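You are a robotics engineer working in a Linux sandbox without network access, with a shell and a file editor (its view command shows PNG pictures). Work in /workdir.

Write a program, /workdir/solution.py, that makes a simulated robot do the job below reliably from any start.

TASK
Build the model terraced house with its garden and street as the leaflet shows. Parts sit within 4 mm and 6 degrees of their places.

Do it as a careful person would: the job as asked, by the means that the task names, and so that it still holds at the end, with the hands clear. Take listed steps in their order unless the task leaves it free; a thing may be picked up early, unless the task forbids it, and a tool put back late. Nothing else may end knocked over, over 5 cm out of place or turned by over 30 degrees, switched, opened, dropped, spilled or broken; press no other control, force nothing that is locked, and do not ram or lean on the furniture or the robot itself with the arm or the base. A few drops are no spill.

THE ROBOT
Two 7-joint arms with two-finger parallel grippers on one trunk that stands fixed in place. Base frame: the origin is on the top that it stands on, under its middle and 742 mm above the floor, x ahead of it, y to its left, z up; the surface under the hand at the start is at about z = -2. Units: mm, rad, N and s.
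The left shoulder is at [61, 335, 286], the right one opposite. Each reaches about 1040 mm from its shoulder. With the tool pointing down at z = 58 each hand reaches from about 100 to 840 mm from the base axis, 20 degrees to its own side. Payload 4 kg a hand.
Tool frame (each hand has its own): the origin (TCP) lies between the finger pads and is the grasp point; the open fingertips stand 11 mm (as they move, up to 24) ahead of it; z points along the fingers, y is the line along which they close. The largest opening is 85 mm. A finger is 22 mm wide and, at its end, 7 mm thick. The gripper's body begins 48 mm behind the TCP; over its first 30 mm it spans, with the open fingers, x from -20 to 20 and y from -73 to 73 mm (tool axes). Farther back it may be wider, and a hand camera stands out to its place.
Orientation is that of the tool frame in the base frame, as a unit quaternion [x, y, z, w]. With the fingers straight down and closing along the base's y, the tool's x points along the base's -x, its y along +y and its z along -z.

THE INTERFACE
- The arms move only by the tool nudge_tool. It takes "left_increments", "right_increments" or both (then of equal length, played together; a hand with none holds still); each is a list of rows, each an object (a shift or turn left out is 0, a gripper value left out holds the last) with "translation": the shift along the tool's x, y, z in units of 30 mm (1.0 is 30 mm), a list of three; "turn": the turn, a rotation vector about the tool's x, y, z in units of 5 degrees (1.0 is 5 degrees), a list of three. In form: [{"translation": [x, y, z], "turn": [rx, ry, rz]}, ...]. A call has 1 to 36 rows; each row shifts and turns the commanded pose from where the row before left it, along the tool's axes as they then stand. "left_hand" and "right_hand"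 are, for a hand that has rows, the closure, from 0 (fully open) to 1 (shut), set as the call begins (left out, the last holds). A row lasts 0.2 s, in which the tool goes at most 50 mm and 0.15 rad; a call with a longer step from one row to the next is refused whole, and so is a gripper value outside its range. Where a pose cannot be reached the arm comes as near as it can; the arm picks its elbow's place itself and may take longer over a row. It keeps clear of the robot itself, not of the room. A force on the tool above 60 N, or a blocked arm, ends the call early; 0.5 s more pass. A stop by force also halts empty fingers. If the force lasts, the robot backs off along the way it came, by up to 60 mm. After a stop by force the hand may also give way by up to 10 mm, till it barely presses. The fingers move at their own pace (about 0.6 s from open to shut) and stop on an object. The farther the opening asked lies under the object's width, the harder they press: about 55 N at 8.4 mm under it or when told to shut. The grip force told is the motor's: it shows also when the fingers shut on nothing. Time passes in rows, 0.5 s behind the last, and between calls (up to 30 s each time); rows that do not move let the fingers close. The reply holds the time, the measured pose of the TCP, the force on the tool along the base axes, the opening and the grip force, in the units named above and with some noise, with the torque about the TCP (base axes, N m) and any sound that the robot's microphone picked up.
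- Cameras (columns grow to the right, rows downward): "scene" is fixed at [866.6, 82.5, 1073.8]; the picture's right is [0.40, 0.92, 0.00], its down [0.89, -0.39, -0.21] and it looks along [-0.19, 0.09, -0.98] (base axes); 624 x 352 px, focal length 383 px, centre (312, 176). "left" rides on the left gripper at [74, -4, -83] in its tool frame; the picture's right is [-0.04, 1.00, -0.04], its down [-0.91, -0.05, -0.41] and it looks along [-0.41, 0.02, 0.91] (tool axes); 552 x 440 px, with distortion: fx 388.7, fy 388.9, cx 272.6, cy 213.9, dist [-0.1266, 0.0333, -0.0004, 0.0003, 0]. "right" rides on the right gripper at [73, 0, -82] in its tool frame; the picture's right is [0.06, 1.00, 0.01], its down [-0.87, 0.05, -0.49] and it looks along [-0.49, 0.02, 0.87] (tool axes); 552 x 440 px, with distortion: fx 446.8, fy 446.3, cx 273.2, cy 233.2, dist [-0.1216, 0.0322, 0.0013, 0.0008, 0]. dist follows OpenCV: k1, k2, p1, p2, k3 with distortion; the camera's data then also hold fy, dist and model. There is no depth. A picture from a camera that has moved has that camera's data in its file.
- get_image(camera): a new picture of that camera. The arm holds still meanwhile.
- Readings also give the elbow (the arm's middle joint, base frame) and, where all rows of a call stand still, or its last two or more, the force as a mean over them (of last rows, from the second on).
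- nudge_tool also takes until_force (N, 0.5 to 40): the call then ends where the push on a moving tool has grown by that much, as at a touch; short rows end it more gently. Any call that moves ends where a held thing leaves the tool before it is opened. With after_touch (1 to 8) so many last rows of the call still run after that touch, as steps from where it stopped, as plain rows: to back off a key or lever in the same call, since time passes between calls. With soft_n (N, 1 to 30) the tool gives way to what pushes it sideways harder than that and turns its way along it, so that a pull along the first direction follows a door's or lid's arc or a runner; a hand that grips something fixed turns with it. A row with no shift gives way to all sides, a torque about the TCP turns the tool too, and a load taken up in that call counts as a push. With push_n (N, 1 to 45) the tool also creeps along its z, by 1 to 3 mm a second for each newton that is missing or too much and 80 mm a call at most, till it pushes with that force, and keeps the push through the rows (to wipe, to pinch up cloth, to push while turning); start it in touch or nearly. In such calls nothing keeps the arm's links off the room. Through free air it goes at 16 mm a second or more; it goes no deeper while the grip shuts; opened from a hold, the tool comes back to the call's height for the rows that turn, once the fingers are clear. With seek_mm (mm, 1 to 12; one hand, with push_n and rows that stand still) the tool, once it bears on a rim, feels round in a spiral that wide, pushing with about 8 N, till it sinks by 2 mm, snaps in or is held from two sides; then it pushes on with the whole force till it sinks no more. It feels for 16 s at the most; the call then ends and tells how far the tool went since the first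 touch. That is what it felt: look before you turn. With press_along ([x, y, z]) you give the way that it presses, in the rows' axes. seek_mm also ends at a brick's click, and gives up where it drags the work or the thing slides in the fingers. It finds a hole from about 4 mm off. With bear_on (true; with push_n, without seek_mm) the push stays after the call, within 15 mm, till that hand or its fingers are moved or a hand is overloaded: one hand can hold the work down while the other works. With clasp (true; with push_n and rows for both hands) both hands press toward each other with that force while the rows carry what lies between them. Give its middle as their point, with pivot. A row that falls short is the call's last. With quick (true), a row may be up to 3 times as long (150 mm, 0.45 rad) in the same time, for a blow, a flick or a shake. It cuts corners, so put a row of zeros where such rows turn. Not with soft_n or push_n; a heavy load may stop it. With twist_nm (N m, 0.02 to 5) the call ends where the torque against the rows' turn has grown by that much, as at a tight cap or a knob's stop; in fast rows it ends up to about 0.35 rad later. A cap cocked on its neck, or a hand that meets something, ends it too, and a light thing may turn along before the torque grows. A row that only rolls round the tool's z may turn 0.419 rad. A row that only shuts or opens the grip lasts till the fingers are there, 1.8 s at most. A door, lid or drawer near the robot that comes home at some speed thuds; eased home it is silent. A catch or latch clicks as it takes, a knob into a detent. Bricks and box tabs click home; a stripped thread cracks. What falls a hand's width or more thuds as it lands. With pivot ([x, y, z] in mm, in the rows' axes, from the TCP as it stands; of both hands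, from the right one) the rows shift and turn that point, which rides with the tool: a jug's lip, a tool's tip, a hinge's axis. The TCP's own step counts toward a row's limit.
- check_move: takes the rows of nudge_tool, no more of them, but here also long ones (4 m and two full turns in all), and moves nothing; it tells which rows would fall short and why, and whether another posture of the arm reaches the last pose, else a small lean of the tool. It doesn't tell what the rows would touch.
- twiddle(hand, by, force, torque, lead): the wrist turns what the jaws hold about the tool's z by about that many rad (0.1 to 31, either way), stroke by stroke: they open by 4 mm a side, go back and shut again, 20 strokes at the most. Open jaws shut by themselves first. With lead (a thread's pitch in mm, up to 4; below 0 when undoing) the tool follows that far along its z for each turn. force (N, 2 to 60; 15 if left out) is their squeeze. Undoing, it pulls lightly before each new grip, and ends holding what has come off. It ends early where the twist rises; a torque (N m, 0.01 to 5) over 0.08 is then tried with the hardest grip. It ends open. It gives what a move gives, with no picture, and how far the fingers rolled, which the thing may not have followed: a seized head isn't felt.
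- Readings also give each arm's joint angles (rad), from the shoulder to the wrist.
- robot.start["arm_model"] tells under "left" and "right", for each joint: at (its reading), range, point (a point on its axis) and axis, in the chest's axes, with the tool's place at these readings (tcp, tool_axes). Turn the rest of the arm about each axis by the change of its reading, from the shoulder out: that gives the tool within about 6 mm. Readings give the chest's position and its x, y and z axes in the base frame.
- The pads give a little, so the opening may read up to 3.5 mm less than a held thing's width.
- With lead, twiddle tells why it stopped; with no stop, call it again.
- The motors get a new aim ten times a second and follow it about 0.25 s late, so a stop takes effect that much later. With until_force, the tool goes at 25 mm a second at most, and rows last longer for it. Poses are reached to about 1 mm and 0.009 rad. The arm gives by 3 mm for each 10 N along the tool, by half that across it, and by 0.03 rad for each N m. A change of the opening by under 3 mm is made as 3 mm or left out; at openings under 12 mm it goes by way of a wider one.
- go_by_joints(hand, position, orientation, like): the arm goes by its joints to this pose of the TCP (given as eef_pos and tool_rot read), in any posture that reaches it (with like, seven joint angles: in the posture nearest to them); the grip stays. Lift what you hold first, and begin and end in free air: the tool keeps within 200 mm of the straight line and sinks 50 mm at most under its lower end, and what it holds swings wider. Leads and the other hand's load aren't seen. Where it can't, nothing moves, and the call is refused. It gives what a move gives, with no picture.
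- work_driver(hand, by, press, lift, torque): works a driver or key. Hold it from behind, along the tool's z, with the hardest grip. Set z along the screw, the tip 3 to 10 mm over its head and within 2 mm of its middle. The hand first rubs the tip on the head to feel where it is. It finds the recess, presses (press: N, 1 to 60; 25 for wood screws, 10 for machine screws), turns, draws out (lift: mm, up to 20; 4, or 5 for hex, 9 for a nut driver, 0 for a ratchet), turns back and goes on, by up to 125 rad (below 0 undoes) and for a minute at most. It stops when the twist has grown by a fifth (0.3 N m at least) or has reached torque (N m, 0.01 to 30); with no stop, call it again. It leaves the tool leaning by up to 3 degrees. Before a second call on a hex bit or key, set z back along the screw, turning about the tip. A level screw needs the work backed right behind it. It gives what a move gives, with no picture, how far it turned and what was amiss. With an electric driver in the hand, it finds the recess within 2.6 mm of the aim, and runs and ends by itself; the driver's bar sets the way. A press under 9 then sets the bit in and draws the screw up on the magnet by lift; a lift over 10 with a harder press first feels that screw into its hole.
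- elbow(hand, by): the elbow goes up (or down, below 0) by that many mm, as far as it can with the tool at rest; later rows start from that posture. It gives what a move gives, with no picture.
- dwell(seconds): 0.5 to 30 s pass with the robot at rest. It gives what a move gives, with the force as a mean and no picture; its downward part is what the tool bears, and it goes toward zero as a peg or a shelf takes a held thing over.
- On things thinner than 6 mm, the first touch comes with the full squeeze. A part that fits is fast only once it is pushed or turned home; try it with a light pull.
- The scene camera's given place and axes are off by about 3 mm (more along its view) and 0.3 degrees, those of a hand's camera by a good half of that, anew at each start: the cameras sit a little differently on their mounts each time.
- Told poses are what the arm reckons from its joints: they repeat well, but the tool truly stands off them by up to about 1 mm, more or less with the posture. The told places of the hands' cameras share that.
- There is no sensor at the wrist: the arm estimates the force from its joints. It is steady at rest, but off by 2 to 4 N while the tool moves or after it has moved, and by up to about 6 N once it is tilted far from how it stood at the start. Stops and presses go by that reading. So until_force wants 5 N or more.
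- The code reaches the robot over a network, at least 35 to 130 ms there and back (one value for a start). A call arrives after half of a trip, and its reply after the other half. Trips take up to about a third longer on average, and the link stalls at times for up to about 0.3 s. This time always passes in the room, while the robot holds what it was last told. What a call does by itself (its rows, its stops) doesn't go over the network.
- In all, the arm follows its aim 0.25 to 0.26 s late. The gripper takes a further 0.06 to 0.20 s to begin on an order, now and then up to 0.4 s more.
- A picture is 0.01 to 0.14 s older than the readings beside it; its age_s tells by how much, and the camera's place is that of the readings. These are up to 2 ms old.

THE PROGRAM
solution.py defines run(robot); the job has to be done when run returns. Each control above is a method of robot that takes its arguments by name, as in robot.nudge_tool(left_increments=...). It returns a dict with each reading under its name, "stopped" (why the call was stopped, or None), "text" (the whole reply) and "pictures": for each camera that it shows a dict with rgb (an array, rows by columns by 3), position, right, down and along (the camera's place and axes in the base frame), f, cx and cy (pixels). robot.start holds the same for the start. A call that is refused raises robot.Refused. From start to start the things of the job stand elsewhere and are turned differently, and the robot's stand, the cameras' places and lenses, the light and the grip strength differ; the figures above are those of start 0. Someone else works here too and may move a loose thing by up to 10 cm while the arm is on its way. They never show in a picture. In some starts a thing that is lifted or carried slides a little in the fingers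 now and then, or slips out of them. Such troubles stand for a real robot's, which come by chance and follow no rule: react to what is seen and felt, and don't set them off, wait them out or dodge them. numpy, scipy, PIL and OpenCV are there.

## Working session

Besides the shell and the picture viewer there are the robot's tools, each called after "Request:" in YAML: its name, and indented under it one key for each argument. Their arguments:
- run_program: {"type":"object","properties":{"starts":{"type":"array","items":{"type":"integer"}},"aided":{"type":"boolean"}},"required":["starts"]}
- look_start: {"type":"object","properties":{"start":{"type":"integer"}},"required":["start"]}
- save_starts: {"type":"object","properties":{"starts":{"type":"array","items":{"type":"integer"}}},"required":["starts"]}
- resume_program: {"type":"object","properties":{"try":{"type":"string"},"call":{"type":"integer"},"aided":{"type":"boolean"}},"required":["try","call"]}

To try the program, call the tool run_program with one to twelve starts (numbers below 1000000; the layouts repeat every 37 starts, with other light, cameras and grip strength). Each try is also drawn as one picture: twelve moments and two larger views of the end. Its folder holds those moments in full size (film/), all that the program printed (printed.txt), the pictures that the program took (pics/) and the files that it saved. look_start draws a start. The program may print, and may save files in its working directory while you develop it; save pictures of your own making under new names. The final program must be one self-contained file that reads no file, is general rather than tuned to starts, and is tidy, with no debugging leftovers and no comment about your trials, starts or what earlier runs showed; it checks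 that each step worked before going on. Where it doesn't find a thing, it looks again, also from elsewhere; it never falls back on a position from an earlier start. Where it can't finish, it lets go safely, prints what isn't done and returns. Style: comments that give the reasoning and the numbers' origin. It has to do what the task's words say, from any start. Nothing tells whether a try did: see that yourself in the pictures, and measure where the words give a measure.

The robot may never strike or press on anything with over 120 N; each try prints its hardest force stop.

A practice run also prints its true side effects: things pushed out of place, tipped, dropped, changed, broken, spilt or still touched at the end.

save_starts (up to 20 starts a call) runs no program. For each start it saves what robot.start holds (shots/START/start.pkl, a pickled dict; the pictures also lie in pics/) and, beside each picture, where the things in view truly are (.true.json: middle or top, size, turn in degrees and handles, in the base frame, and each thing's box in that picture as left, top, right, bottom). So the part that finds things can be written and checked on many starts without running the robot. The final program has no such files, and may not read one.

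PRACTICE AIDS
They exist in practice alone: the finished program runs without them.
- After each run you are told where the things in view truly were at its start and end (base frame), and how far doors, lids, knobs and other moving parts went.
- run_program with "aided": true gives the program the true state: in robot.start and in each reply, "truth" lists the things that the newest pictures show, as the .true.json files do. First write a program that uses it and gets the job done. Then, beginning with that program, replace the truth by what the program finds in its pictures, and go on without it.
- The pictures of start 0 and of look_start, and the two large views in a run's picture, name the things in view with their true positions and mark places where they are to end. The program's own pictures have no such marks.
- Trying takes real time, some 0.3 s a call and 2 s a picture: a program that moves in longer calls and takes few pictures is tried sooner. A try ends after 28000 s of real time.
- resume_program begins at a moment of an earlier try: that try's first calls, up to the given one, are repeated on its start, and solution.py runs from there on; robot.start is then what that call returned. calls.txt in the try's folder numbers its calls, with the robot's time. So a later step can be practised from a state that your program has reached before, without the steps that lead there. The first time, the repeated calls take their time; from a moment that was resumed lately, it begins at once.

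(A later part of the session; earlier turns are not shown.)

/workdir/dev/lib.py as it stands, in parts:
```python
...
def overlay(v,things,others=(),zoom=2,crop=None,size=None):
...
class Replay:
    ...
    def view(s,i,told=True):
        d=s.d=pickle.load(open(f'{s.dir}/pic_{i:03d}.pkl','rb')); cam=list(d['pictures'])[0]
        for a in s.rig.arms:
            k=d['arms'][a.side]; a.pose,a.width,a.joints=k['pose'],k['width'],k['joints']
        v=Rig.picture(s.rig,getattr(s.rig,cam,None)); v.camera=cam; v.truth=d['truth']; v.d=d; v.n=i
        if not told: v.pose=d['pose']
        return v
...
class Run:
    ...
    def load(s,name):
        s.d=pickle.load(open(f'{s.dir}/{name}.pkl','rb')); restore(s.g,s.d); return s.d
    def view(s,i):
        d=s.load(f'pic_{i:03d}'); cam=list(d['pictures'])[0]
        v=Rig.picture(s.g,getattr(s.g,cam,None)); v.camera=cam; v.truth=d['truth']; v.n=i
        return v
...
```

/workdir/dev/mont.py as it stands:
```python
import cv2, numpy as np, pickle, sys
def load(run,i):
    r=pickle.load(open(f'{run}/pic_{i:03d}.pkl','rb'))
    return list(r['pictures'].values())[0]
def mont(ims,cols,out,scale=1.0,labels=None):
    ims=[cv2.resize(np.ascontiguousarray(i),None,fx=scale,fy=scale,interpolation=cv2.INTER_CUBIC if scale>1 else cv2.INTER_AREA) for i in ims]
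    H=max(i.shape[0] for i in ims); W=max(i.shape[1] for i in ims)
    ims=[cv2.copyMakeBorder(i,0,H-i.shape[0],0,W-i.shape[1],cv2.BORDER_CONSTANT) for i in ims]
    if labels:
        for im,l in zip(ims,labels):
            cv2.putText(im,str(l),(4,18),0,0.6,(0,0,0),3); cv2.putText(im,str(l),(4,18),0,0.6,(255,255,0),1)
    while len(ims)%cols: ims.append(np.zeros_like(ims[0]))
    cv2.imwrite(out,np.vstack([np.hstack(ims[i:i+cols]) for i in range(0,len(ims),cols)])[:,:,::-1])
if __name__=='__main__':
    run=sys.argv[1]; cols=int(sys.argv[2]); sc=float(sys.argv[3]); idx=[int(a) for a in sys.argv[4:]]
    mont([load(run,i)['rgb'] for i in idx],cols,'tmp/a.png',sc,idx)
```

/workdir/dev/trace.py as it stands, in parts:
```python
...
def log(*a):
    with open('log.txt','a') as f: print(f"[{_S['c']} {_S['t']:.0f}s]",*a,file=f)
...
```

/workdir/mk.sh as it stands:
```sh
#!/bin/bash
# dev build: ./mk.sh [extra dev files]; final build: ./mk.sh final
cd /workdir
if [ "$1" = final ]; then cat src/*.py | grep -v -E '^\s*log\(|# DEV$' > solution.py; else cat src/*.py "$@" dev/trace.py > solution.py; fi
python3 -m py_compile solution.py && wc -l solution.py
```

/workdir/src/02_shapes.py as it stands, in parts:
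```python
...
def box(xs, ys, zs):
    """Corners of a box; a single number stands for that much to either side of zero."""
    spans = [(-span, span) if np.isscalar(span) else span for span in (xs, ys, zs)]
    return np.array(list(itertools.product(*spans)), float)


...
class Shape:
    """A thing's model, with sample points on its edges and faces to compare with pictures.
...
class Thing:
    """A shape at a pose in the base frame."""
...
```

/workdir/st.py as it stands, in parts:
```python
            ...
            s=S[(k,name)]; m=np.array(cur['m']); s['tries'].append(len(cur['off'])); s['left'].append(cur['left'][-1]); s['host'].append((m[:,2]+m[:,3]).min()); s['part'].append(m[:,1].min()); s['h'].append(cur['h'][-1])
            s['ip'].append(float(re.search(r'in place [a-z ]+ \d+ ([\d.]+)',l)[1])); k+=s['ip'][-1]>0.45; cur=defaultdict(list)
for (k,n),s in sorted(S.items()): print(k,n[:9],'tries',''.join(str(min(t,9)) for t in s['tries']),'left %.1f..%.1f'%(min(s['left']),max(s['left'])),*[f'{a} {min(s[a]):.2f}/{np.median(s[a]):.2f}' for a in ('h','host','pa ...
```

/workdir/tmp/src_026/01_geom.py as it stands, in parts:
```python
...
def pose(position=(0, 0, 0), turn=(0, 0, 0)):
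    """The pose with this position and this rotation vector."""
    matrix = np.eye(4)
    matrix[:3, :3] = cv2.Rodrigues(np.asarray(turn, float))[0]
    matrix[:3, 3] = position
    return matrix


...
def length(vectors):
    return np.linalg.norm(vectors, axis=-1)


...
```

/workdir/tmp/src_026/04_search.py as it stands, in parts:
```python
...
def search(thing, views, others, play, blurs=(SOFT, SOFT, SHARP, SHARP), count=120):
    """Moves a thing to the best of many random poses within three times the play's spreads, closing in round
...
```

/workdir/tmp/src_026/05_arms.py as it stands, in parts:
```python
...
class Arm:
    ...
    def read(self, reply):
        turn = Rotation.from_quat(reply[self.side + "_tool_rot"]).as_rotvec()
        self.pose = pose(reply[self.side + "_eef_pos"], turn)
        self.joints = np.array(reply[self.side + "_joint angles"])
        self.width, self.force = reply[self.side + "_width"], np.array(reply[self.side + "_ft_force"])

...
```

Request:
run_program:
  starts: [86,87,88,89,90,91,92,93,94,95]
  aided: true

```text
start 86: the program ran to its end; ended at 2393 s after 1551 calls; force stops 0; side effects: none; picture: runs/029_start86/film.png
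truly, at the start (base frame, mm): model house plot middle [517.0, 88.0, 70.0], turned 169.0 degrees; yard wall middle [567.0, -136.0, 32.0], turned -96.0 degrees; front door wall middle [391.0, -130.0, 32.0], turned 91.0 degrees; two window wall middle [634.0, -151.0, 32.0], turned 86.0 degrees; two window wall middle [463.0, -127.0, 32.0], turned -96.0 degrees; plain brick wall middle [550.0, -292.0, 32.0], turned -87.0 degrees; plain brick wall middle [582.0, -310.0, 32.0], turned -90.0 degrees; plain brick wall middle [371.0, -284.0, 32.0], turned -85.0 degrees; plain brick wall middle [436.0, -294.0, 32.0], turned -98.0 degrees; bay window middle [683.0, 64.0, 22.0], turned -105.0 degrees; bay roof middle [625.0, 329.0, 5.0], turned -12.0 degrees; slate roof middle [436.0, 304.0, 42.0], turned -15.0 degrees; chimney stack middle [615.0, 379.0, 11.0], turned -129.0 degrees; chimney pot middle [652.0, -263.0, 9.0], turned -64.0 degrees; chimney pot middle [658.0, 271.0, 9.0], turned 71.0 degrees; tiled path middle [690.0, 543.0, -3.0], turned -74.0 degrees
truly, at the end (base frame, mm): model house plot middle [517.0, 88.0, 70.0], turned 169.0 degrees; plain brick wall middle [576.0, 36.0, 43.0], turned -102.0 degrees; plain brick wall middle [577.0, 36.0, 107.0], turned 79.0 degrees; slate roof middle [508.0, 48.0, 179.0], turned 164.0 degrees; chimney stack middle [571.0, 31.0, 201.0], turned -16.0 degrees; chimney pot middle [569.0, 21.0, 222.0], turned -48.0 degrees; chimney pot middle [574.0, 43.0, 221.0], turned 153.0 degrees; tiled path middle [556.0, 115.0, 16.0], turned 168.0 degrees; garden railing middle [511.0, 136.0, 27.0], turned -12.0 degrees; garden railing middle [609.0, 134.0, 27.0], turned 168.0 degrees; street lamp middle [475.0, 191.0, 51.0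], turned -86.0 degrees; pillar box middle [617.0, 162.0, 30.0], turned -68.0 degrees; garden tree middle [427.0, 151.0, 46.0], turned 15.0 degrees; small blue t-shirt middle [204.0, 556.0, 24.0], its own corners (two of the hem, then the upper outer ends) [[207.0, 635.0, -7.0], [209.0, 562.0, -7.0], [102.0, 516.0, -7.0], [286.0, 603.0, -7.0]], the middle of its top edge [174.0, 475.0, -3.0], 21% lying open
gave up railing
The house is built.
real 3200 cpu 424 sim 2393 pics 326

start 87: the program ran to its end; ended at 1945 s after 1191 calls; force stops 0; side effects: none; picture: runs/029_start87/film.png
truly, at the start (base frame, mm): model house plot middle [468.0, 63.0, 69.0], turned 96.0 degrees; yard wall middle [546.0, -162.0, 31.0], turned -92.0 degrees; front door wall middle [464.0, -158.0, 31.0], turned 90.0 degrees; two window wall middle [394.0, -159.0, 31.0], turned -90.0 degrees; two window wall middle [589.0, -166.0, 31.0], turned 98.0 degrees; plain brick wall middle [553.0, -292.0, 31.0], turned -91.0 degrees; plain brick wall middle [604.0, -301.0, 31.0], turned -90.0 degrees; plain brick wall middle [381.0, -286.0, 31.0], turned -91.0 degrees; plain brick wall middle [478.0, -285.0, 31.0], turned -90.0 degrees; bay window middle [666.0, 369.0, 22.0], turned 104.0 degrees; bay roof middle [545.0, 290.0, 5.0], turned -164.0 degrees; slate roof middle [349.0, 315.0, 41.0], turned -60.0 degrees; chimney stack middle [530.0, 395.0, 11.0], turned -154.0 degrees; chimney pot middle [527.0, 219.0, 9.0], turned 154.0 degrees; chimney pot middle [485.0, 318.0, 9.0], turned -39.0 degrees; tiled path middle [473.0, 553.0, -4.0], turned -4.0 degrees
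truly, at the end (base frame, mm): model house plot middle [476.0, 70.0, 69.0], turned 98.0 degrees; yard wall middle [389.0, 59.0, 42.0], turned 98.0 degrees; front door wall middle [485.0, 72.0, 42.0], turned 97.0 degrees; two window wall middle [394.0, -159.0, 31.0], turned -90.0 degrees; two window wall middle [589.0, -166.0, 31.0], turned 98.0 degrees; plain brick wall middle [429.0, 132.0, 42.0], turned -172.0 degrees; plain brick wall middle [446.0, -3.0, 42.0], turned -172.0 degrees; plain brick wall middle [428.0, 132.0, 105.0], turned 8.0 degrees; plain brick wall middle [435.0, 74.0, 13.0], turned -172.0 degrees; bay window middle [497.0, 99.0, 33.0], turned 98.0 degrees; bay roof middle [498.0, 99.0, 61.0], turned -82.0 degrees; slate roof middle [349.0, 315.0, 41.0], turned -60.0 degrees; chimney stack middle [530.0, 395.0, 11.0], turned -154.0 degrees; chimney pot middle [527.0, 219.0, 9.0], turned 154.0 degrees; chimney pot middle [485.0, 318.0, 9.0], turned -39.0 degrees; tiled path middle [514.0, 42.0, 16.0], turned 97.0 degrees
gave up plain wall
Not finished: dev limit. Not in place: plain wall, window wall, window wall, roof.
real 2703 cpu 479 sim 1945 pics 241

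start 88: the program ran to its end; ended at 4096 s after 2813 calls; force stops 0; side effects: none; picture: runs/029_start88/film.png
truly, at the start (base frame, mm): model house plot middle [560.0, 70.0, 75.0], turned 91.0 degrees; yard wall middle [452.0, -149.0, 37.0], turned -78.0 degrees; front door wall middle [613.0, -142.0, 37.0], turned 91.0 degrees; two window wall middle [526.0, -155.0, 37.0], turned -80.0 degrees; two window wall middle [671.0, -117.0, 37.0], turned -99.0 degrees; plain brick wall middle [615.0, -286.0, 37.0], turned -89.0 degrees; plain brick wall middle [666.0, -282.0, 37.0], turned -80.0 degrees; plain brick wall middle [474.0, -289.0, 37.0], turned -89.0 degrees; plain brick wall middle [545.0, -288.0, 37.0], turned -89.0 degrees; bay window middle [608.0, 231.0, 27.0], turned 57.0 degrees; bay roof middle [717.0, 133.0, 10.0], turned -87.0 degrees; slate roof middle [405.0, 355.0, 45.0], turned -176.0 degrees; chimney stack middle [554.0, 408.0, 17.0], turned -174.0 degrees; chimney pot middle [747.0, -203.0, 14.0], turned -13.0 degrees; chimney pot middle [641.0, 262.0, 14.0], turned 136.0 degrees; tiled path middle [573.0, 528.0, 2.0], turned -157.0 degrees
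truly, at the end (base frame, mm): model house plot middle [560.0, 72.0, 75.0], turned 91.0 degrees; front door wall middle [570.0, 73.0, 48.0], turned 92.0 degrees; two window wall middle [571.0, 72.0, 112.0], turned 91.0 degrees; plain brick wall middle [523.0, 2.0, 48.0], turned -179.0 degrees; bay window middle [585.0, 99.0, 39.0], turned 91.0 degrees; bay roof middle [586.0, 99.0, 67.0], turned 91.0 degrees; slate roof middle [522.0, 73.0, 180.0], turned 91.0 degrees; chimney stack middle [730.0, 143.0, 16.0], turned 4.0 degrees; chimney pot middle [747.0, -203.0, 14.0], turned -13.0 degrees; chimney pot middle [492.0, -256.0, 11.0], turned -28.0 degrees; tiled path middle [598.0, 18.0, 29.0], turned 178.0 degrees; garden railing middle [625.0, -9.0, 32.0], turned 91.0 degrees; garden railing middle [623.0, 92.0, 32.0], turned 91.0 degrees; street lamp middle [650.0, 135.0, 56.0], turned -51.0 degrees; pillar box middle [655.0, -9.0, 35.0], turned -108.0 degrees; garden tree middle [602.0, 172.0, 51.0], turned 46.0 degrees
gave up path
gave up stack
gave up pot
gave up pot
The house is built.
real 5545 cpu 630 sim 4096 pics 637

start 89: the program ran to its end; ended at 693 s after 451 calls; force stops 0; side effects: none; picture: runs/029_start89/film.png
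truly, at the start (base frame, mm): model house plot middle [489.0, 118.0, 67.0], turned 87.0 degrees; yard wall middle [588.0, -104.0, 29.0], turned -93.0 degrees; front door wall middle [391.0, -80.0, 29.0], turned 85.0 degrees; two window wall middle [504.0, -98.0, 29.0], turned 80.0 degrees; two window wall middle [425.0, -86.0, 29.0], turned -89.0 degrees; plain brick wall middle [498.0, -217.0, 29.0], turned -110.0 degrees; plain brick wall middle [563.0, -261.0, 29.0], turned -86.0 degrees; plain brick wall middle [352.0, -227.0, 29.0], turned -90.0 degrees; plain brick wall middle [415.0, -233.0, 29.0], turned -86.0 degrees; bay window middle [391.0, 502.0, 20.0], turned -79.0 degrees; bay roof middle [642.0, 297.0, 3.0], turned 21.0 degrees; slate roof middle [427.0, 338.0, 40.0], turned -8.0 degrees; chimney stack middle [549.0, 507.0, 9.0], turned 172.0 degrees; chimney pot middle [624.0, 241.0, 7.0], turned 10.0 degrees; chimney pot middle [617.0, 76.0, 7.0], turned -78.0 degrees; tiled path middle [685.0, 547.0, 0.0], turned -49.0 degrees
truly, at the end (base frame, mm): model house plot middle [489.0, 119.0, 67.0], turned 87.0 degrees; yard wall middle [406.0, 96.0, 74.0], turned -24.0 degrees; front door wall middle [499.0, 118.0, 41.0], turned 87.0 degrees; two window wall middle [504.0, -98.0, 29.0], turned 80.0 degrees; two window wall middle [425.0, -86.0, 29.0], turned -89.0 degrees; plain brick wall middle [330.0, 235.0, -3.0], turned -162.0 degrees; plain brick wall middle [455.0, 189.0, 41.0], turned 177.0 degrees; plain brick wall middle [352.0, -227.0, 29.0], turned -90.0 degrees; plain brick wall middle [446.0, 53.0, 41.0], turned 176.0 degrees; bay window middle [391.0, 502.0, 20.0], turned -79.0 degrees; bay roof middle [642.0, 297.0, 3.0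], turned 21.0 degrees; slate roof middle [427.0, 338.0, 40.0], turned -8.0 degrees; chimney stack middle [549.0, 507.0, 9.0], turned 172.0 degrees; chimney pot middle [624.0, 241.0, 7.0], turned 10.0 degrees; chimney pot middle [617.0, 76.0, 7.0], turned -78.0 degrees; tiled path middle [685.0, 547.0, 0.0], turned -49.0 degrees
gave up yard wall
Not finished: not found. Not in place: yard wall, path, bay window, bay roof, plain wall, plain wall, window wall, window wall, roof.
real 1284 cpu 204 sim 692 pics 93

start 90: the program ran to its end; ended at 4869 s after 3326 calls; force stops 0; side effects: model stack on the floor; picture: runs/029_start90/film.png
truly, at the start (base frame, mm): model house plot middle [518.0, 49.0, 71.0], turned 74.0 degrees; yard wall middle [429.0, -130.0, 34.0], turned -97.0 degrees; front door wall middle [527.0, -152.0, 34.0], turned -110.0 degrees; two window wall middle [601.0, -147.0, 34.0], turned -106.0 degrees; two window wall middle [482.0, -155.0, 34.0], turned -96.0 degrees; plain brick wall middle [513.0, -291.0, 34.0], turned -83.0 degrees; plain brick wall middle [582.0, -302.0, 34.0], turned -86.0 degrees; plain brick wall middle [423.0, -262.0, 34.0], turned -95.0 degrees; plain brick wall middle [467.0, -297.0, 34.0], turned -97.0 degrees; bay window middle [692.0, 28.0, 25.0], turned 70.0 degrees; bay roof middle [612.0, 328.0, 8.0], turned -136.0 degrees; slate roof middle [484.0, 290.0, 44.0], turned -84.0 degrees; chimney stack middle [619.0, 386.0, 14.0], turned -22.0 degrees; chimney pot middle [688.0, 138.0, 12.0], turned -18.0 degrees; chimney pot middle [701.0, 243.0, 12.0], turned -48.0 degrees; tiled path middle [661.0, 515.0, 0.0], turned 57.0 degrees
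truly, at the end (base frame, mm): model house plot middle [519.0, 49.0, 71.0], turned 74.0 degrees; front door wall middle [528.0, 47.0, 45.0], turned 74.0 degrees; two window wall middle [529.0, 47.0, 107.0], turned -106.0 degrees; bay window middle [550.0, 67.0, 36.0], turned 74.0 degrees; bay roof middle [550.0, 67.0, 63.0], turned -106.0 degrees; slate roof middle [482.0, 61.0, 174.0], turned 74.0 degrees; chimney pot middle [460.0, -186.0, 9.0], turned 9.0 degrees; tiled path middle [543.0, 8.0, 19.0], turned 74.0 degrees; garden railing middle [583.0, 50.0, 29.0], turned 74.0 degrees; garden railing middle [556.0, -44.0, 29.0], turned -105.0 degrees; street lamp middle [621.0, 81.0, 53.0], turned -63.0 degrees; pillar box middle [583.0, -53.0, 32.0], turned 63.0 degrees; garden tree middle [587.0, 130.0, 47.0], turned -44.0 degrees; small blue t-shirt middle [219.0, 548.0, 27.0], its own corners (two of the hem, then the upper outer ends) [[222.0, 627.0, -3.0], [223.0, 555.0, -3.0], [116.0, 509.0, -4.0], [301.0, 595.0, -4.0]], the middle of its top edge [188.0, 467.0, 0.0], 21% lying open
gave up stack
gave up pot
gave up pot
The house is built.
real 6683 cpu 586 sim 4869 pics 755

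start 91: the program ran to its end; ended at 796 s after 465 calls; force stops 0; side effects: none; picture: runs/029_start91/film.png
truly, at the start (base frame, mm): model house plot middle [474.0, 54.0, 73.0], turned 75.0 degrees; yard wall middle [415.0, -165.0, 37.0], turned -92.0 degrees; front door wall middle [359.0, -148.0, 37.0], turned 82.0 degrees; two window wall middle [574.0, -174.0, 37.0], turned 84.0 degrees; two window wall middle [489.0, -163.0, 37.0], turned -105.0 degrees; plain brick wall middle [513.0, -302.0, 37.0], turned -97.0 degrees; plain brick wall middle [572.0, -304.0, 37.0], turned -94.0 degrees; plain brick wall middle [380.0, -284.0, 37.0], turned -94.0 degrees; plain brick wall middle [428.0, -297.0, 37.0], turned 83.0 degrees; bay window middle [621.0, -33.0, 28.0], turned 132.0 degrees; bay roof middle [487.0, 209.0, 12.0], turned 39.0 degrees; slate roof middle [377.0, 309.0, 46.0], turned 168.0 degrees; chimney stack middle [591.0, 404.0, 18.0], turned 61.0 degrees; chimney pot middle [471.0, -108.0, 16.0], turned 90.0 degrees; chimney pot middle [666.0, 62.0, 16.0], turned -45.0 degrees; tiled path middle [607.0, 483.0, 4.0], turned -102.0 degrees
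truly, at the end (base frame, mm): model house plot middle [474.0, 55.0, 73.0], turned 75.0 degrees; yard wall middle [415.0, -165.0, 37.0], turned -92.0 degrees; front door wall middle [425.0, 62.0, 51.0], turned 51.0 degrees; two window wall middle [574.0, -174.0, 37.0], turned 84.0 degrees; two window wall middle [489.0, -163.0, 37.0], turned -105.0 degrees; plain brick wall middle [513.0, -302.0, 37.0], turned -97.0 degrees; plain brick wall middle [421.0, 1.0, 48.0], turned -15.0 degrees; plain brick wall middle [380.0, -284.0, 37.0], turned -94.0 degrees; plain brick wall middle [454.0, 127.0, 48.0], turned 165.0 degrees; bay window middle [621.0, -33.0, 28.0], turned 132.0 degrees; bay roof middle [487.0, 209.0, 12.0], turned 39.0 degrees; slate roof middle [377.0, 309.0, 46.0], turned 169.0 degrees; chimney stack middle [591.0, 404.0, 18.0], turned 61.0 degrees; chimney pot middle [471.0, -108.0, 16.0], turned 90.0 degrees; tiled path middle [607.0, 483.0, 4.0], turned -102.0 degrees; garden railing middle [619.0, 308.0, 21.0], turned 33.0 degrees
gave up door wall
Not finished: dev limit. Not in place: door wall, yard wall, path, bay window, bay roof, plain wall, plain wall, window wall, window wall, roof.
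real 1356 cpu 298 sim 796 pics 100

start 92: the program ran to its end; ended at 2655 s after 1631 calls; force stops 0; side effects: none; picture: runs/029_start92/film.png
truly, at the start (base frame, mm): model house plot middle [552.0, 78.0, 69.0], turned 90.0 degrees; yard wall middle [518.0, -120.0, 31.0], turned -100.0 degrees; front door wall middle [603.0, -137.0, 31.0], turned 91.0 degrees; two window wall middle [442.0, -123.0, 31.0], turned -99.0 degrees; two window wall middle [686.0, -121.0, 31.0], turned 104.0 degrees; plain brick wall middle [606.0, -278.0, 31.0], turned -89.0 degrees; plain brick wall middle [654.0, -276.0, 31.0], turned -92.0 degrees; plain brick wall middle [468.0, -280.0, 31.0], turned -89.0 degrees; plain brick wall middle [517.0, -280.0, 31.0], turned -88.0 degrees; bay window middle [711.0, 205.0, 22.0], turned -97.0 degrees; bay roof middle [614.0, 335.0, 6.0], turned 173.0 degrees; slate roof middle [486.0, 292.0, 42.0], turned -95.0 degrees; chimney stack middle [547.0, 421.0, 12.0], turned 26.0 degrees; chimney pot middle [628.0, -210.0, 9.0], turned -22.0 degrees; chimney pot middle [636.0, -114.0, 9.0], turned 88.0 degrees; tiled path middle [741.0, 514.0, -3.0], turned -119.0 degrees
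truly, at the end (base frame, mm): model house plot middle [552.0, 78.0, 69.0], turned 90.0 degrees; front door wall middle [561.0, 77.0, 43.0], turned 90.0 degrees; two window wall middle [562.0, 78.0, 105.0], turned 90.0 degrees; plain brick wall middle [514.0, 11.0, 43.0], turned 180.0 degrees; bay window middle [576.0, 104.0, 34.0], turned 90.0 degrees; bay roof middle [578.0, 104.0, 61.0], turned 90.0 degrees; slate roof middle [514.0, 78.0, 172.0], turned 90.0 degrees; chimney stack middle [513.0, 15.0, 192.0], turned -91.0 degrees; chimney pot middle [369.0, -137.0, -1.0], turned 24.0 degrees; chimney pot middle [524.0, 14.0, 213.0], turned 87.0 degrees; tiled path middle [586.0, 45.0, 17.0], turned 89.0 degrees; garden railing middle [471.0, 283.0, 6.0], turned -165.0 degrees; garden railing middle [613.0, -3.0, 27.0], turned 90.0 degrees; street lamp middle [642.0, 137.0, 50.0], turned -41.0 degrees; pillar box middle [643.0, -3.0, 30.0], turned -121.0 degrees; garden tree middle [596.0, 175.0, 45.0], turned -92.0 degrees
gave up pot
gave up railing
The house is built.
real 3386 cpu 556 sim 2655 pics 338

start 93: the program ran to its end; ended at 2145 s after 1314 calls; force stops 0; side effects: none; picture: runs/029_start93/film.png
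truly, at the start (base frame, mm): model house plot middle [571.0, 50.0, 73.0], turned 80.0 degrees; yard wall middle [441.0, -142.0, 36.0], turned 87.0 degrees; front door wall middle [670.0, -155.0, 36.0], turned -90.0 degrees; two window wall middle [587.0, -151.0, 36.0], turned -99.0 degrees; two window wall middle [517.0, -160.0, 36.0], turned -83.0 degrees; plain brick wall middle [590.0, -269.0, 36.0], turned -102.0 degrees; plain brick wall middle [649.0, -304.0, 36.0], turned -79.0 degrees; plain brick wall middle [449.0, -285.0, 36.0], turned -86.0 degrees; plain brick wall middle [513.0, -302.0, 36.0], turned -97.0 degrees; bay window middle [733.0, 139.0, 27.0], turned -57.0 degrees; bay roof middle [627.0, 300.0, 10.0], turned 27.0 degrees; slate roof middle [411.0, 278.0, 45.0], turned 15.0 degrees; chimney stack middle [630.0, 412.0, 16.0], turned -2.0 degrees; chimney pot middle [623.0, -182.0, 14.0], turned -93.0 degrees; chimney pot middle [711.0, 237.0, 14.0], turned 145.0 degrees; tiled path middle [488.0, 515.0, 2.0], turned -76.0 degrees
truly, at the end (base frame, mm): model house plot middle [572.0, 50.0, 73.0], turned 80.0 degrees; front door wall middle [582.0, 48.0, 47.0], turned 80.0 degrees; two window wall middle [582.0, 48.0, 110.0], turned 80.0 degrees; bay window middle [601.0, 72.0, 38.0], turned 81.0 degrees; bay roof middle [602.0, 71.0, 66.0], turned 80.0 degrees; slate roof middle [534.0, 55.0, 177.0], turned 80.0 degrees; chimney stack middle [523.0, -9.0, 198.0], turned 80.0 degrees; chimney pot middle [534.0, -10.0, 218.0], turned -85.0 degrees; chimney pot middle [512.0, -7.0, 218.0], turned -3.0 degrees; tiled path middle [600.0, 12.0, 21.0], turned -100.0 degrees; garden railing middle [624.0, 60.0, 34.0], turned -100.0 degrees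; garden railing middle [619.0, -40.0, 31.0], turned -100.0 degrees; street lamp middle [672.0, 93.0, 55.0], turned 82.0 degrees; pillar box middle [648.0, -46.0, 35.0], turned -177.0 degrees; garden tree middle [632.0, 139.0, 50.0], turned -113.0 degrees; small blue t-shirt middle [188.0, 502.0, 29.0], its own corners (two of the hem, then the upper outer ends) [[182.0, 581.0, -1.0], [192.0, 509.0, -1.0], [91.0, 451.0, -2.0], [264.0, 558.0, -2.0]], the middle of its top edge [167.0, 418.0, 2.0], 21% lying open
The house is built.
real 2911 cpu 417 sim 2145 pics 273

start 94: the program ran to its end; ended at 5281 s after 3640 calls; force stops 0; side effects: none; picture: runs/029_start94/film.png
truly, at the start (base frame, mm): model house plot middle [565.0, 52.0, 69.0], turned 89.0 degrees; yard wall middle [445.0, -148.0, 30.0], turned 72.0 degrees; front door wall middle [593.0, -146.0, 30.0], turned 86.0 degrees; two window wall middle [675.0, -169.0, 30.0], turned -91.0 degrees; two window wall middle [515.0, -162.0, 30.0], turned -85.0 degrees; plain brick wall middle [602.0, -314.0, 30.0], turned 89.0 degrees; plain brick wall middle [673.0, -315.0, 30.0], turned -91.0 degrees; plain brick wall middle [437.0, -318.0, 30.0], turned -83.0 degrees; plain brick wall middle [512.0, -312.0, 30.0], turned -87.0 degrees; bay window middle [665.0, 232.0, 21.0], turned -91.0 degrees; bay roof middle [750.0, 132.0, 3.0], turned -28.0 degrees; slate roof middle [468.0, 293.0, 41.0], turned -16.0 degrees; chimney stack middle [654.0, 404.0, 10.0], turned -144.0 degrees; chimney pot middle [641.0, -277.0, 7.0], turned -66.0 degrees; chimney pot middle [626.0, -166.0, 7.0], turned 103.0 degrees; tiled path middle [681.0, 552.0, -5.0], turned 119.0 degrees
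truly, at the end (base frame, mm): model house plot middle [564.0, 51.0, 69.0], turned 90.0 degrees; front door wall middle [574.0, 51.0, 42.0], turned 90.0 degrees; two window wall middle [574.0, 51.0, 106.0], turned -90.0 degrees; plain brick wall middle [525.0, -18.0, 106.0], turned 0.0 degrees; plain brick wall middle [525.0, -17.0, 42.0], turned 180.0 degrees; bay window middle [590.0, 78.0, 33.0], turned 89.0 degrees; bay roof middle [591.0, 78.0, 61.0], turned 90.0 degrees; slate roof middle [523.0, 52.0, 175.0], turned 90.0 degrees; chimney stack middle [665.0, -239.0, 9.0], turned -178.0 degrees; chimney pot middle [493.0, 366.0, 7.0], turned 13.0 degrees; tiled path middle [600.0, 17.0, 15.0], turned -90.0 degrees; garden railing middle [675.0, 65.0, 11.0], turned -93.0 degrees; garden railing middle [627.0, -32.0, 25.0], turned 90.0 degrees; street lamp middle [657.0, 112.0, 50.0], turned 116.0 degrees; pillar box middle [657.0, -33.0, 29.0], turned -159.0 degrees; garden tree middle [610.0, 151.0, 44.0], turned -139.0 degrees
gave up stack
gave up pot
gave up pot
gave up railing
The house is built.
real 7783 cpu 768 sim 5281 pics 860

start 95: the program ran to its end; ended at 1657 s after 941 calls; force stops 0; side effects: none; picture: runs/029_start95/film.png
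truly, at the start (base frame, mm): model house plot middle [518.0, 46.0, 72.0], turned 88.0 degrees; yard wall middle [376.0, -146.0, 35.0], turned -94.0 degrees; front door wall middle [599.0, -175.0, 35.0], turned 85.0 degrees; two window wall middle [541.0, -171.0, 35.0], turned -96.0 degrees; two window wall middle [441.0, -181.0, 35.0], turned -78.0 degrees; plain brick wall middle [518.0, -311.0, 35.0], turned -95.0 degrees; plain brick wall middle [598.0, -326.0, 35.0], turned -95.0 degrees; plain brick wall middle [363.0, -296.0, 35.0], turned -92.0 degrees; plain brick wall middle [434.0, -325.0, 35.0], turned -82.0 degrees; bay window middle [583.0, 197.0, 25.0], turned -55.0 degrees; bay roof middle [623.0, 312.0, 9.0], turned -23.0 degrees; slate roof middle [462.0, 270.0, 45.0], turned -16.0 degrees; chimney stack middle [600.0, 380.0, 15.0], turned 86.0 degrees; chimney pot middle [624.0, -235.0, 12.0], turned 124.0 degrees; chimney pot middle [565.0, -178.0, 12.0], turned 30.0 degrees; tiled path middle [543.0, 465.0, 8.0], turned 159.0 degrees
truly, at the end (base frame, mm): model house plot middle [519.0, 46.0, 72.0], turned 88.0 degrees; yard wall middle [432.0, 49.0, 46.0], turned 88.0 degrees; front door wall middle [529.0, 46.0, 46.0], turned 88.0 degrees; two window wall middle [541.0, -171.0, 35.0], turned -96.0 degrees; two window wall middle [441.0, -181.0, 35.0], turned -78.0 degrees; plain brick wall middle [483.0, 114.0, 109.0], turned 178.0 degrees; plain brick wall middle [483.0, 114.0, 46.0], turned 178.0 degrees; plain brick wall middle [484.0, -5.0, 55.0], turned -92.0 degrees; plain brick wall middle [478.0, -20.0, 46.0], turned 178.0 degrees; bay window middle [544.0, 71.0, 37.0], turned 88.0 degrees; bay roof middle [544.0, 71.0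, 64.0], turned -92.0 degrees; slate roof middle [462.0, 270.0, 45.0], turned -16.0 degrees; chimney stack middle [600.0, 380.0, 15.0], turned 86.0 degrees; chimney pot middle [624.0, -235.0, 12.0], turned 124.0 degrees; chimney pot middle [565.0, -178.0, 12.0], turned 30.0 degrees; tiled path middle [551.0, 12.0, 20.0], turned 88.0 degrees
gave up plain wall
Not finished: dev limit. Not in place: plain wall, window wall, window wall, roof.
real 2449 cpu 436 sim 1657 pics 185
```

```bash
cd /workdir && ./mk.sh; cat > dr.py <<'E'
# python3 dr.py RUN: outcome of each drop
import glob,re,sys
for f in sorted(glob.glob(f'runs/{sys.argv[1]}*/log.txt')):
    L=open(f).read().split('\n'); 
    for i,l in enumerate(L):
        m=re.search(r'DROPPED ([a-z ]+) (\d+|None) \[([^]]*)\] (.*)',l)
        if not m: continue
        name=m.group(1); goal=[float(x) for x in m.group(3).split()]; T=eval(m.group(4))
        T=sorted(T,key=lambda t:(t[2]<2,sum((a-b)**2 for a,b in zip(t[0],goal))))[:1]
        ev=[]
        for x in L[i+2:]:
            if 'DROPPED' in x: break
            if 'GAVE UP' in x: ev.append('GAVE UP'); break
            k=re.search(r'in place [a-z ]+ \d+ ([\d.]+)',x)
            if k and float(k.group(1))>0.45: ev.append('IN'+k.group(1)); break
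            if 'MISHAP' in x: ev.append(' '.join(x.split('MISHAP ')[1].replace(name,'').replace('the ','').split()[:4]))
            k=re.search(r' find .*, ([\d.]+)\)$',x)
            if k: ev.append('f'+k.group(1))
            if re.search(r'\] +(shift|handover)',x): ev.append(x.split(']')[1].split()[0])
        print(f[5:-8].split('start')[1],l.split()[0][1:],name,'p'+m.group(2),[([round(a-b) for a,b in zip(t[0],goal)],t[2]) for t in T],','.join(ev))
E
python3 dr.py 029 | sort -k3,4 -s | cut -c1-210
```

```text
2331 solution.py
87 714 bay roof p145 [([48, -20, -32], 90)] f1.05,shift,IN1.09
88 552 bay roof p116 [([71, -57, -39], 0)] f1.25,shift,is not where it,f1.18,IN1.16
90 504 bay roof p93 [([49, 35, -38], 180)] f1.08,shift,IN0.98
95 541 bay roof p103 [([113, -5, -49], 180)] f1.2,shift,IN1.18
86 306 bay window p65 [([6, 82, 16], 69)] f0.82,shift,f0.85,shift,has slipped out,f0.91,IN0.95
92 335 bay window p69 [([144, -5, 1], 90)] f0.3,f1.01,shift,shift,IN0.9
93 310 bay window p67 [([35, -9, 15], 90)] f0.97,shift,shift,f1.04,IN1.04
94 329 bay window p73 [([38, -9, 13], 90)] f1.0,shift,shift,IN1.02
87 192 door wall p41 [([2, -3, 28], 32)] f1.07,fingers did not get,f1.07,IN0.99
91 193 door wall p41 [([-58, 10, 34], 96)] f0.67,f0.69,shift,is not where it,f0.71,handover,fingers did not get,f0.72,handover,is not where it,f0.75,handover,is not where it,GAVE UP
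95 188 door wall p39 [([-67, -12, 3], 90)] f1.21,handover,IN1.02
88 2615 lamp p597 [] f1.39,shift,fingers did not get,f1.36,IN1.54
90 3216 lamp p730 [] f1.48,IN1.69
87 484 path p101 [([-3, 17, 5], 0)] f1.08,no hand can bring,f1.07,shift,IN1.04
90 261 path p55 [([-1, -22, 14], 90)] f1.08,shift,shift,IN0.97
88 271 path p57 [([2, -22, 13], 90)] f1.28,no hand can bring,f1.26,no hand can bring,f1.26,no hand can bring,f1.25,no hand can bring,GAVE UP
95 367 path p71 [([11, 29, 6], 180)] f1.22,shift,IN1.16
86 1406 pillar box p293 [] f1.1,IN1.08
92 1488 pillar box p305 [] f1.1,IN1.08
93 1171 pillar box p240 [] f0.98,IN1.14
87 970 plain wall p192 [([-11, 76, -60], 90)] f0.92,no hand can bring,f0.94,no hand can bring,f0.92,no hand can bring,f0.91,no hand can bring,GAVE UP
89 111 plain wall p23 [([-124, 47, -12], 92)] f0.93,IN0.98
95 714 plain wall p135 [([7, 14, -22], 90)] f0.72,no hand can bring,f0.86,no hand can bring,f0.81,no hand can bring,f0.88,handover,is not where it,GAVE UP
86 847 pot p172 [([-74, 118, -191], 90)] f0.68,f1.02,IN0.68
92 847 pot p174 [([-155, -152, -203], 90)] f0.15,f0.69,f0.15,f0.35,IN0.98
93 833 pot p177 [([-137, 113, -203], 90)] f0.32,f0.87,IN1.09
90 1947 pot p440 [([6, -186, -195], 90)] f0.21,f0.98,does not go in,f1.3,does not go in,f1.29,does not go in,f1.31,does not go in,GAVE UP
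94 1929 pot p454 [([130, 31, -190], 90)] f0.61,f0.97,shift,does not go in,f1.3,does not go in,f1.3,does not go in,f1.29,does not go in,GAVE UP
88 2117 pot p496 [([-20, -264, -200], 90)] f0.24,f0.25,GAVE UP
93 1064 railing p222 [] IN0.51
86 1126 railing p234 [] f0.96,no hand can bring,f0.94,no hand can bring,f0.93,no hand can bring,f0.9,no hand can bring,GAVE UP
92 1129 railing p235 [([-7, 3, 16], 42)] f0.87,no hand can bring,f0.87,no hand can bring,f0.88,no hand can bring,f0.87,shift,f1.02,shift,shift,is not where it,GAVE UP
88 2217 railing p515 [] f0.95,shift,IN1.07
90 2895 railing p668 [] f0.96,IN0.72
94 2930 railing p698 [] f0.53,f0.54,GAVE UP
92 692 roof p140 [([1, -17, 49], 1)] f0.92,IN1.09
93 686 roof p147 [([-5, -2, 49], 3)] f0.85,IN1.07
86 746 roof p150 [([0, -1, 47], 3)] IN0.65
94 743 stack p157 [([142, -222, -175], 90)] f0.14,f0.18,GAVE UP
90 820 stack p159 [([1338, 62, -915], 90)] f0.18,f0.24,GAVE UP
88 930 stack p195 [([207, 139, -173], 90)] f0.19,f0.21,GAVE UP
88 2468 tree p567 [] f1.25,IN1.26
90 3044 tree p698 [] f1.2,shift,IN1.12
94 3026 tree p717 [] f1.29,IN1.27
89 377 yard wall p76 [([5, -27, 65], 90)] f0.42,f0.48,GAVE UP
```

```bash
cd /workdir/dev && cat > v2.py <<'E'
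# python3 v2.py RUN:pic:name ... : crop round the (loose or last built) part of that name, as known at the next step dump
import lib,re
from lib import *
ims=[]
for a in sys.argv[1:]:
    run,i,name=a.split(':'); r=Run(run); g=r.g; v=r.view(int(i)); c=r.load(f'pic_{int(i):03d}')['call']
    s=min(int(re.search(r'step_(\d+)',f).group(1)) for f in glob.glob(r.dir+'/step_*') if int(re.search(r'step_(\d+)',f).group(1))>c)
    r.load(f'step_{s}'); aim=v.eye+v.pose[:3,2]*250
    T=sorted([t for t in g.things if name in t.name],key=lambda t:length(t.middle-aim)+60*(t in g.built))[:1]
    ok=T and length(T[0].middle-aim)<110
    R=max(T[0].shape.radius*1.1,42) if ok else 90
    c=Thing('c',Shape([(box(R,R,5),'wood')]),pose(T[0].middle if ok else aim))
    ims.append(overlay(v,T if ok else [g.mat],g.things,crop=c,size=400)); print(a,T and (T[0].middle,T[0].pose[2,:3]))
mont(ims,4,'/workdir/tmp/a.png')
E
python3 v2.py 029_start86:234:railing 029_start92:235:railing 029_start94:698:xx 029_start88:57:path 029_start95:71:path 029_start87:101:path 029_start91:41:door 029_start95:135:plain
```

```text
029_start86:234:railing (array([511.41, 137.14,  26.64]), array([-0.01,  0.01,  1.  ]))
029_start92:235:railing (array([605.59,  99.85,  26.03]), array([-0.01,  0.71,  0.71]))
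029_start94:698:xx []
029_start88:57:path (array([598.37,  15.54,  29.09]), array([ 1.  , -0.01,  0.01]))
029_start95:71:path (array([563.18,  42.53,  19.79]), array([0.04, 0.  , 1.  ]))
029_start87:101:path (array([511.82,  59.5 ,  16.73]), array([-0.02,  0.01,  1.  ]))
029_start91:41:door (array([370.73,   8.83, 169.66]), array([-0.23,  0.31,  0.92]))
029_start95:135:plain (array([496.24,  -3.1 ,  43.22]), array([0.05, 0.56, 0.82]))
```

View /workdir/tmp/a.png

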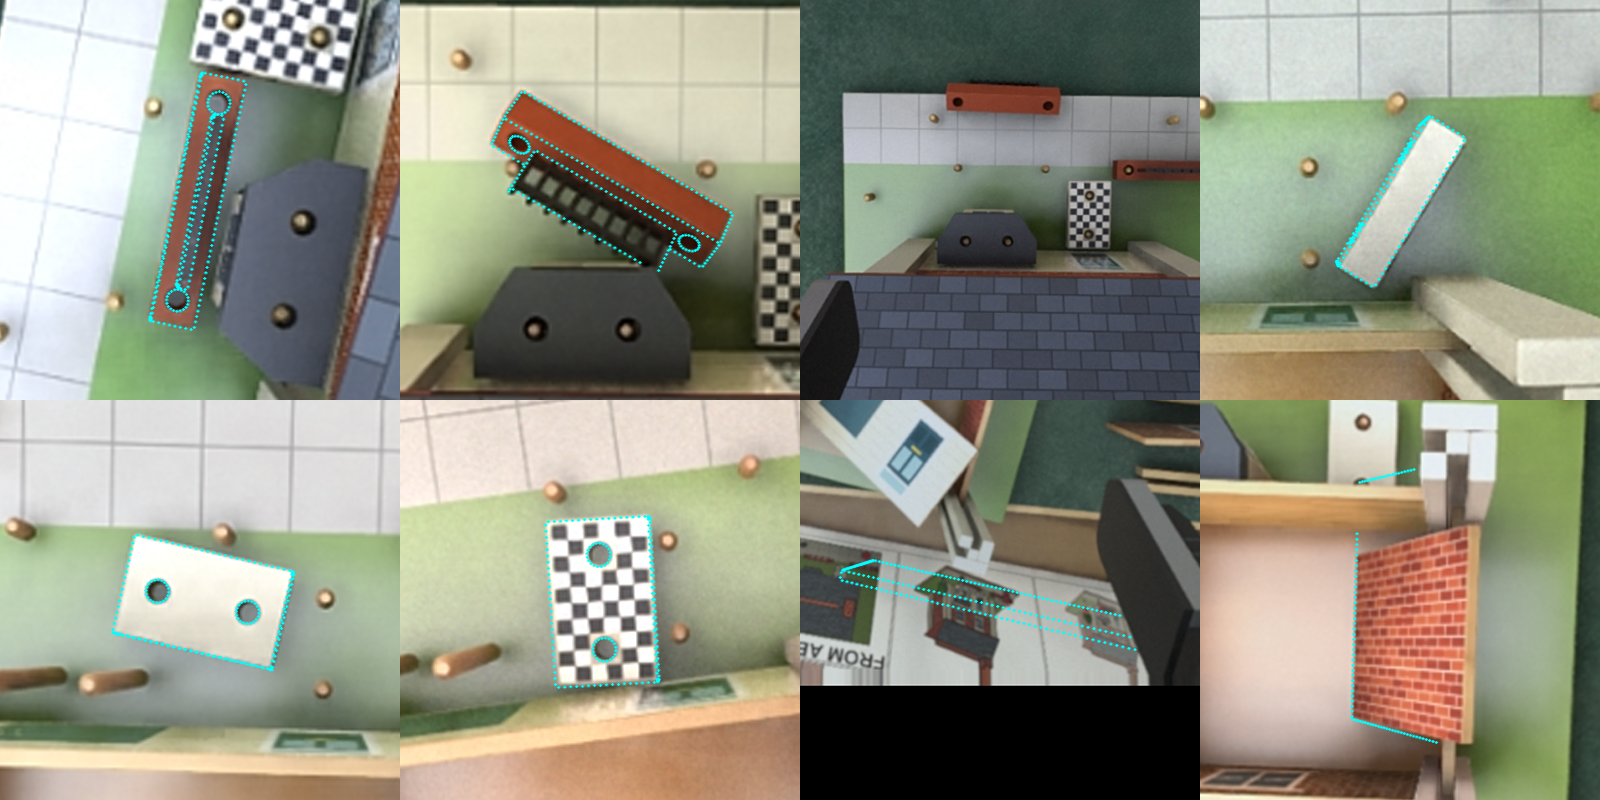

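```bash
cd /workdir
cat > tilt.py <<'E'
import glob,pickle,sys
for d in sorted(glob.glob(f'runs/{sys.argv[1]}*')):
    last={}
    for f in sorted(glob.glob(d+'/pic_*.pkl'))[-12:]:
        for t in pickle.load(open(f,'rb'))['truth'] or []:
            if t.get('tilt',0)>1: last[t['name'],tuple(round(x/20) for x in t['centre'])]=t['tilt'],t['centre']
    print(d[5:],[(k[0],*v) for k,v in last.items()])
E
python3 tilt.py 029; sed -n '/^MODELS/,/^def period/p' src/02_shapes.py | head -24; grep -n "^ONE_WAY\|^ROUND" -A1 src/02_shapes.py; cd dev; python3 v2.py 029_start86:65:"bay window" 029_start93:67:"bay window" 029_start94:73:"bay window" 026_start56:141:"window wall" | head -0
```

```text
029_start86 [('bay window', 180, [496.0, 117.0, 34.0]), ('slate roof', 3, [508.0, 48.0, 179.0]), ('chimney stack', 3, [571.0, 31.0, 201.0]), ('chimney pot', 3, [569.0, 21.0, 222.0]), ('chimney pot', 177, [574.0, 43.0, 221.0])]
029_start87 [('plain brick wall', 90, [435.0, 74.0, 13.0]), ('bay roof', 180, [498.0, 99.0, 61.0]), ('slate roof', 7, [349.0, 315.0, 41.0])]
029_start88 [('chimney stack', 90, [730.0, 143.0, 16.0]), ('chimney pot', 90, [492.0, -256.0, 11.0]), ('tiled path', 90, [598.0, 18.0, 29.0])]
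029_start89 [('yard wall', 90, [406.0, 96.0, 74.0]), ('plain brick wall', 92, [330.0, 235.0, -3.0]), ('tiled path', 13, [685.0, 547.0, 0.0])]
029_start90 [('bay roof', 180, [550.0, 67.0, 63.0]), ('chimney stack', 90, [1802.0, 59.0, -734.0]), ('chimney pot', 90, [460.0, -186.0, 9.0])]
029_start91 [('front door wall', 96, [425.0, 62.0, 51.0]), ('slate roof', 6, [377.0, 309.0, 46.0])]
029_start92 [('garden railing', 90, [471.0, 283.0, 6.0]), ('chimney pot', 90, [369.0, -137.0, -1.0])]
029_start93 []
029_start94 [('chimney stack', 90, [665.0, -239.0, 9.0]), ('chimney pot', 90, [489.0, 263.0, 5.0])]
029_start95 [('plain brick wall', 90, [484.0, -5.0, 55.0]), ('bay roof', 180, [544.0, 71.0, 64.0]), ('tiled path', 180, [551.0, 12.0, 20.0])]
MODELS = {
    "leaflet": leaflet_model(),
    "bare mat": mat_model(False),
    "mat": mat_model(True),
    "plot": plot_model(),
    "roof": roof_model(),
    "long wall": wall_model(132.8, "print"),
    "door wall": wall_model(132.8, "cream", "wood", [((-45, -23), (8, 58)), ((6, 48), (4, 50))]),
    "yard wall": wall_model(132.8, "stock", panes=[((-17, 17), (12, 56))]),
    "window wall": wall_model(132.8, "brick", panes=[((-43, -17), (10, 55)), ((17, 43), (10, 55))]),
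    "plain wall": wall_model(92.8, "brick"),
    "bay window": dict(solids=[(prism(bay_outline(24, 15, -12), 46), "cream")],
                       lines=holes([(-11, 0), (11, 0)], 46),
                       patches=[(box(xs, (-12, -2), (15, 38)), "glass") for xs in ((-22, -17), 10, (17, 22))]),
    "bay roof": dict(solids=[(prism(bay_outline(26, 17, -14), 11), "slate")],
                     lines=holes([(-11, 0), (11, 0)], 11)),
    "path": dict(solids=[(box(13, 21, (0, 10)), "cream")], lines=holes([(0, -12), (0, 12)], 10),
                 patches=[(box(13, 21, (10, 10)), "tiles")]),
    "stack": dict(solids=[(box(11, 20, (0, 24)), "brick")], lines=holes([(0, -11), (0, 11)], 24)),
    "railing": dict(solids=[(box(34, 6, (0, 12.7)), "brick"), (box(22.5, 1.2, (12.7, 29)), "black"),
                            (box(22.5, 1.2, (29, 32)), None)], lines=holes([(-27, 0), (27, 0)], 12.7)),
    # The pieces of a turned part reach into one another where no seam shows.
    "pot": dict(solids=[(turned([(7.6, 0), (7.6, 2), (5.8, 6)]), "clay"), (turned([(6.8, 2), (5.9, 17)]), "clay"),
                        (turned([(7.2, 16), (7.2, 19)]), "clay")], lines=holes([(0, 0)], 19)),
355:ROUND = ("pot", "pillar box", "tree", "lamp")
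356:ONE_WAY = ("plot", "mat", "leaflet", "roof", "door wall", "bay window", "bay roof")
357-Exception ignored on flushing sys.stdout:
BrokenPipeError: [Errno 32] Broken pipe
```

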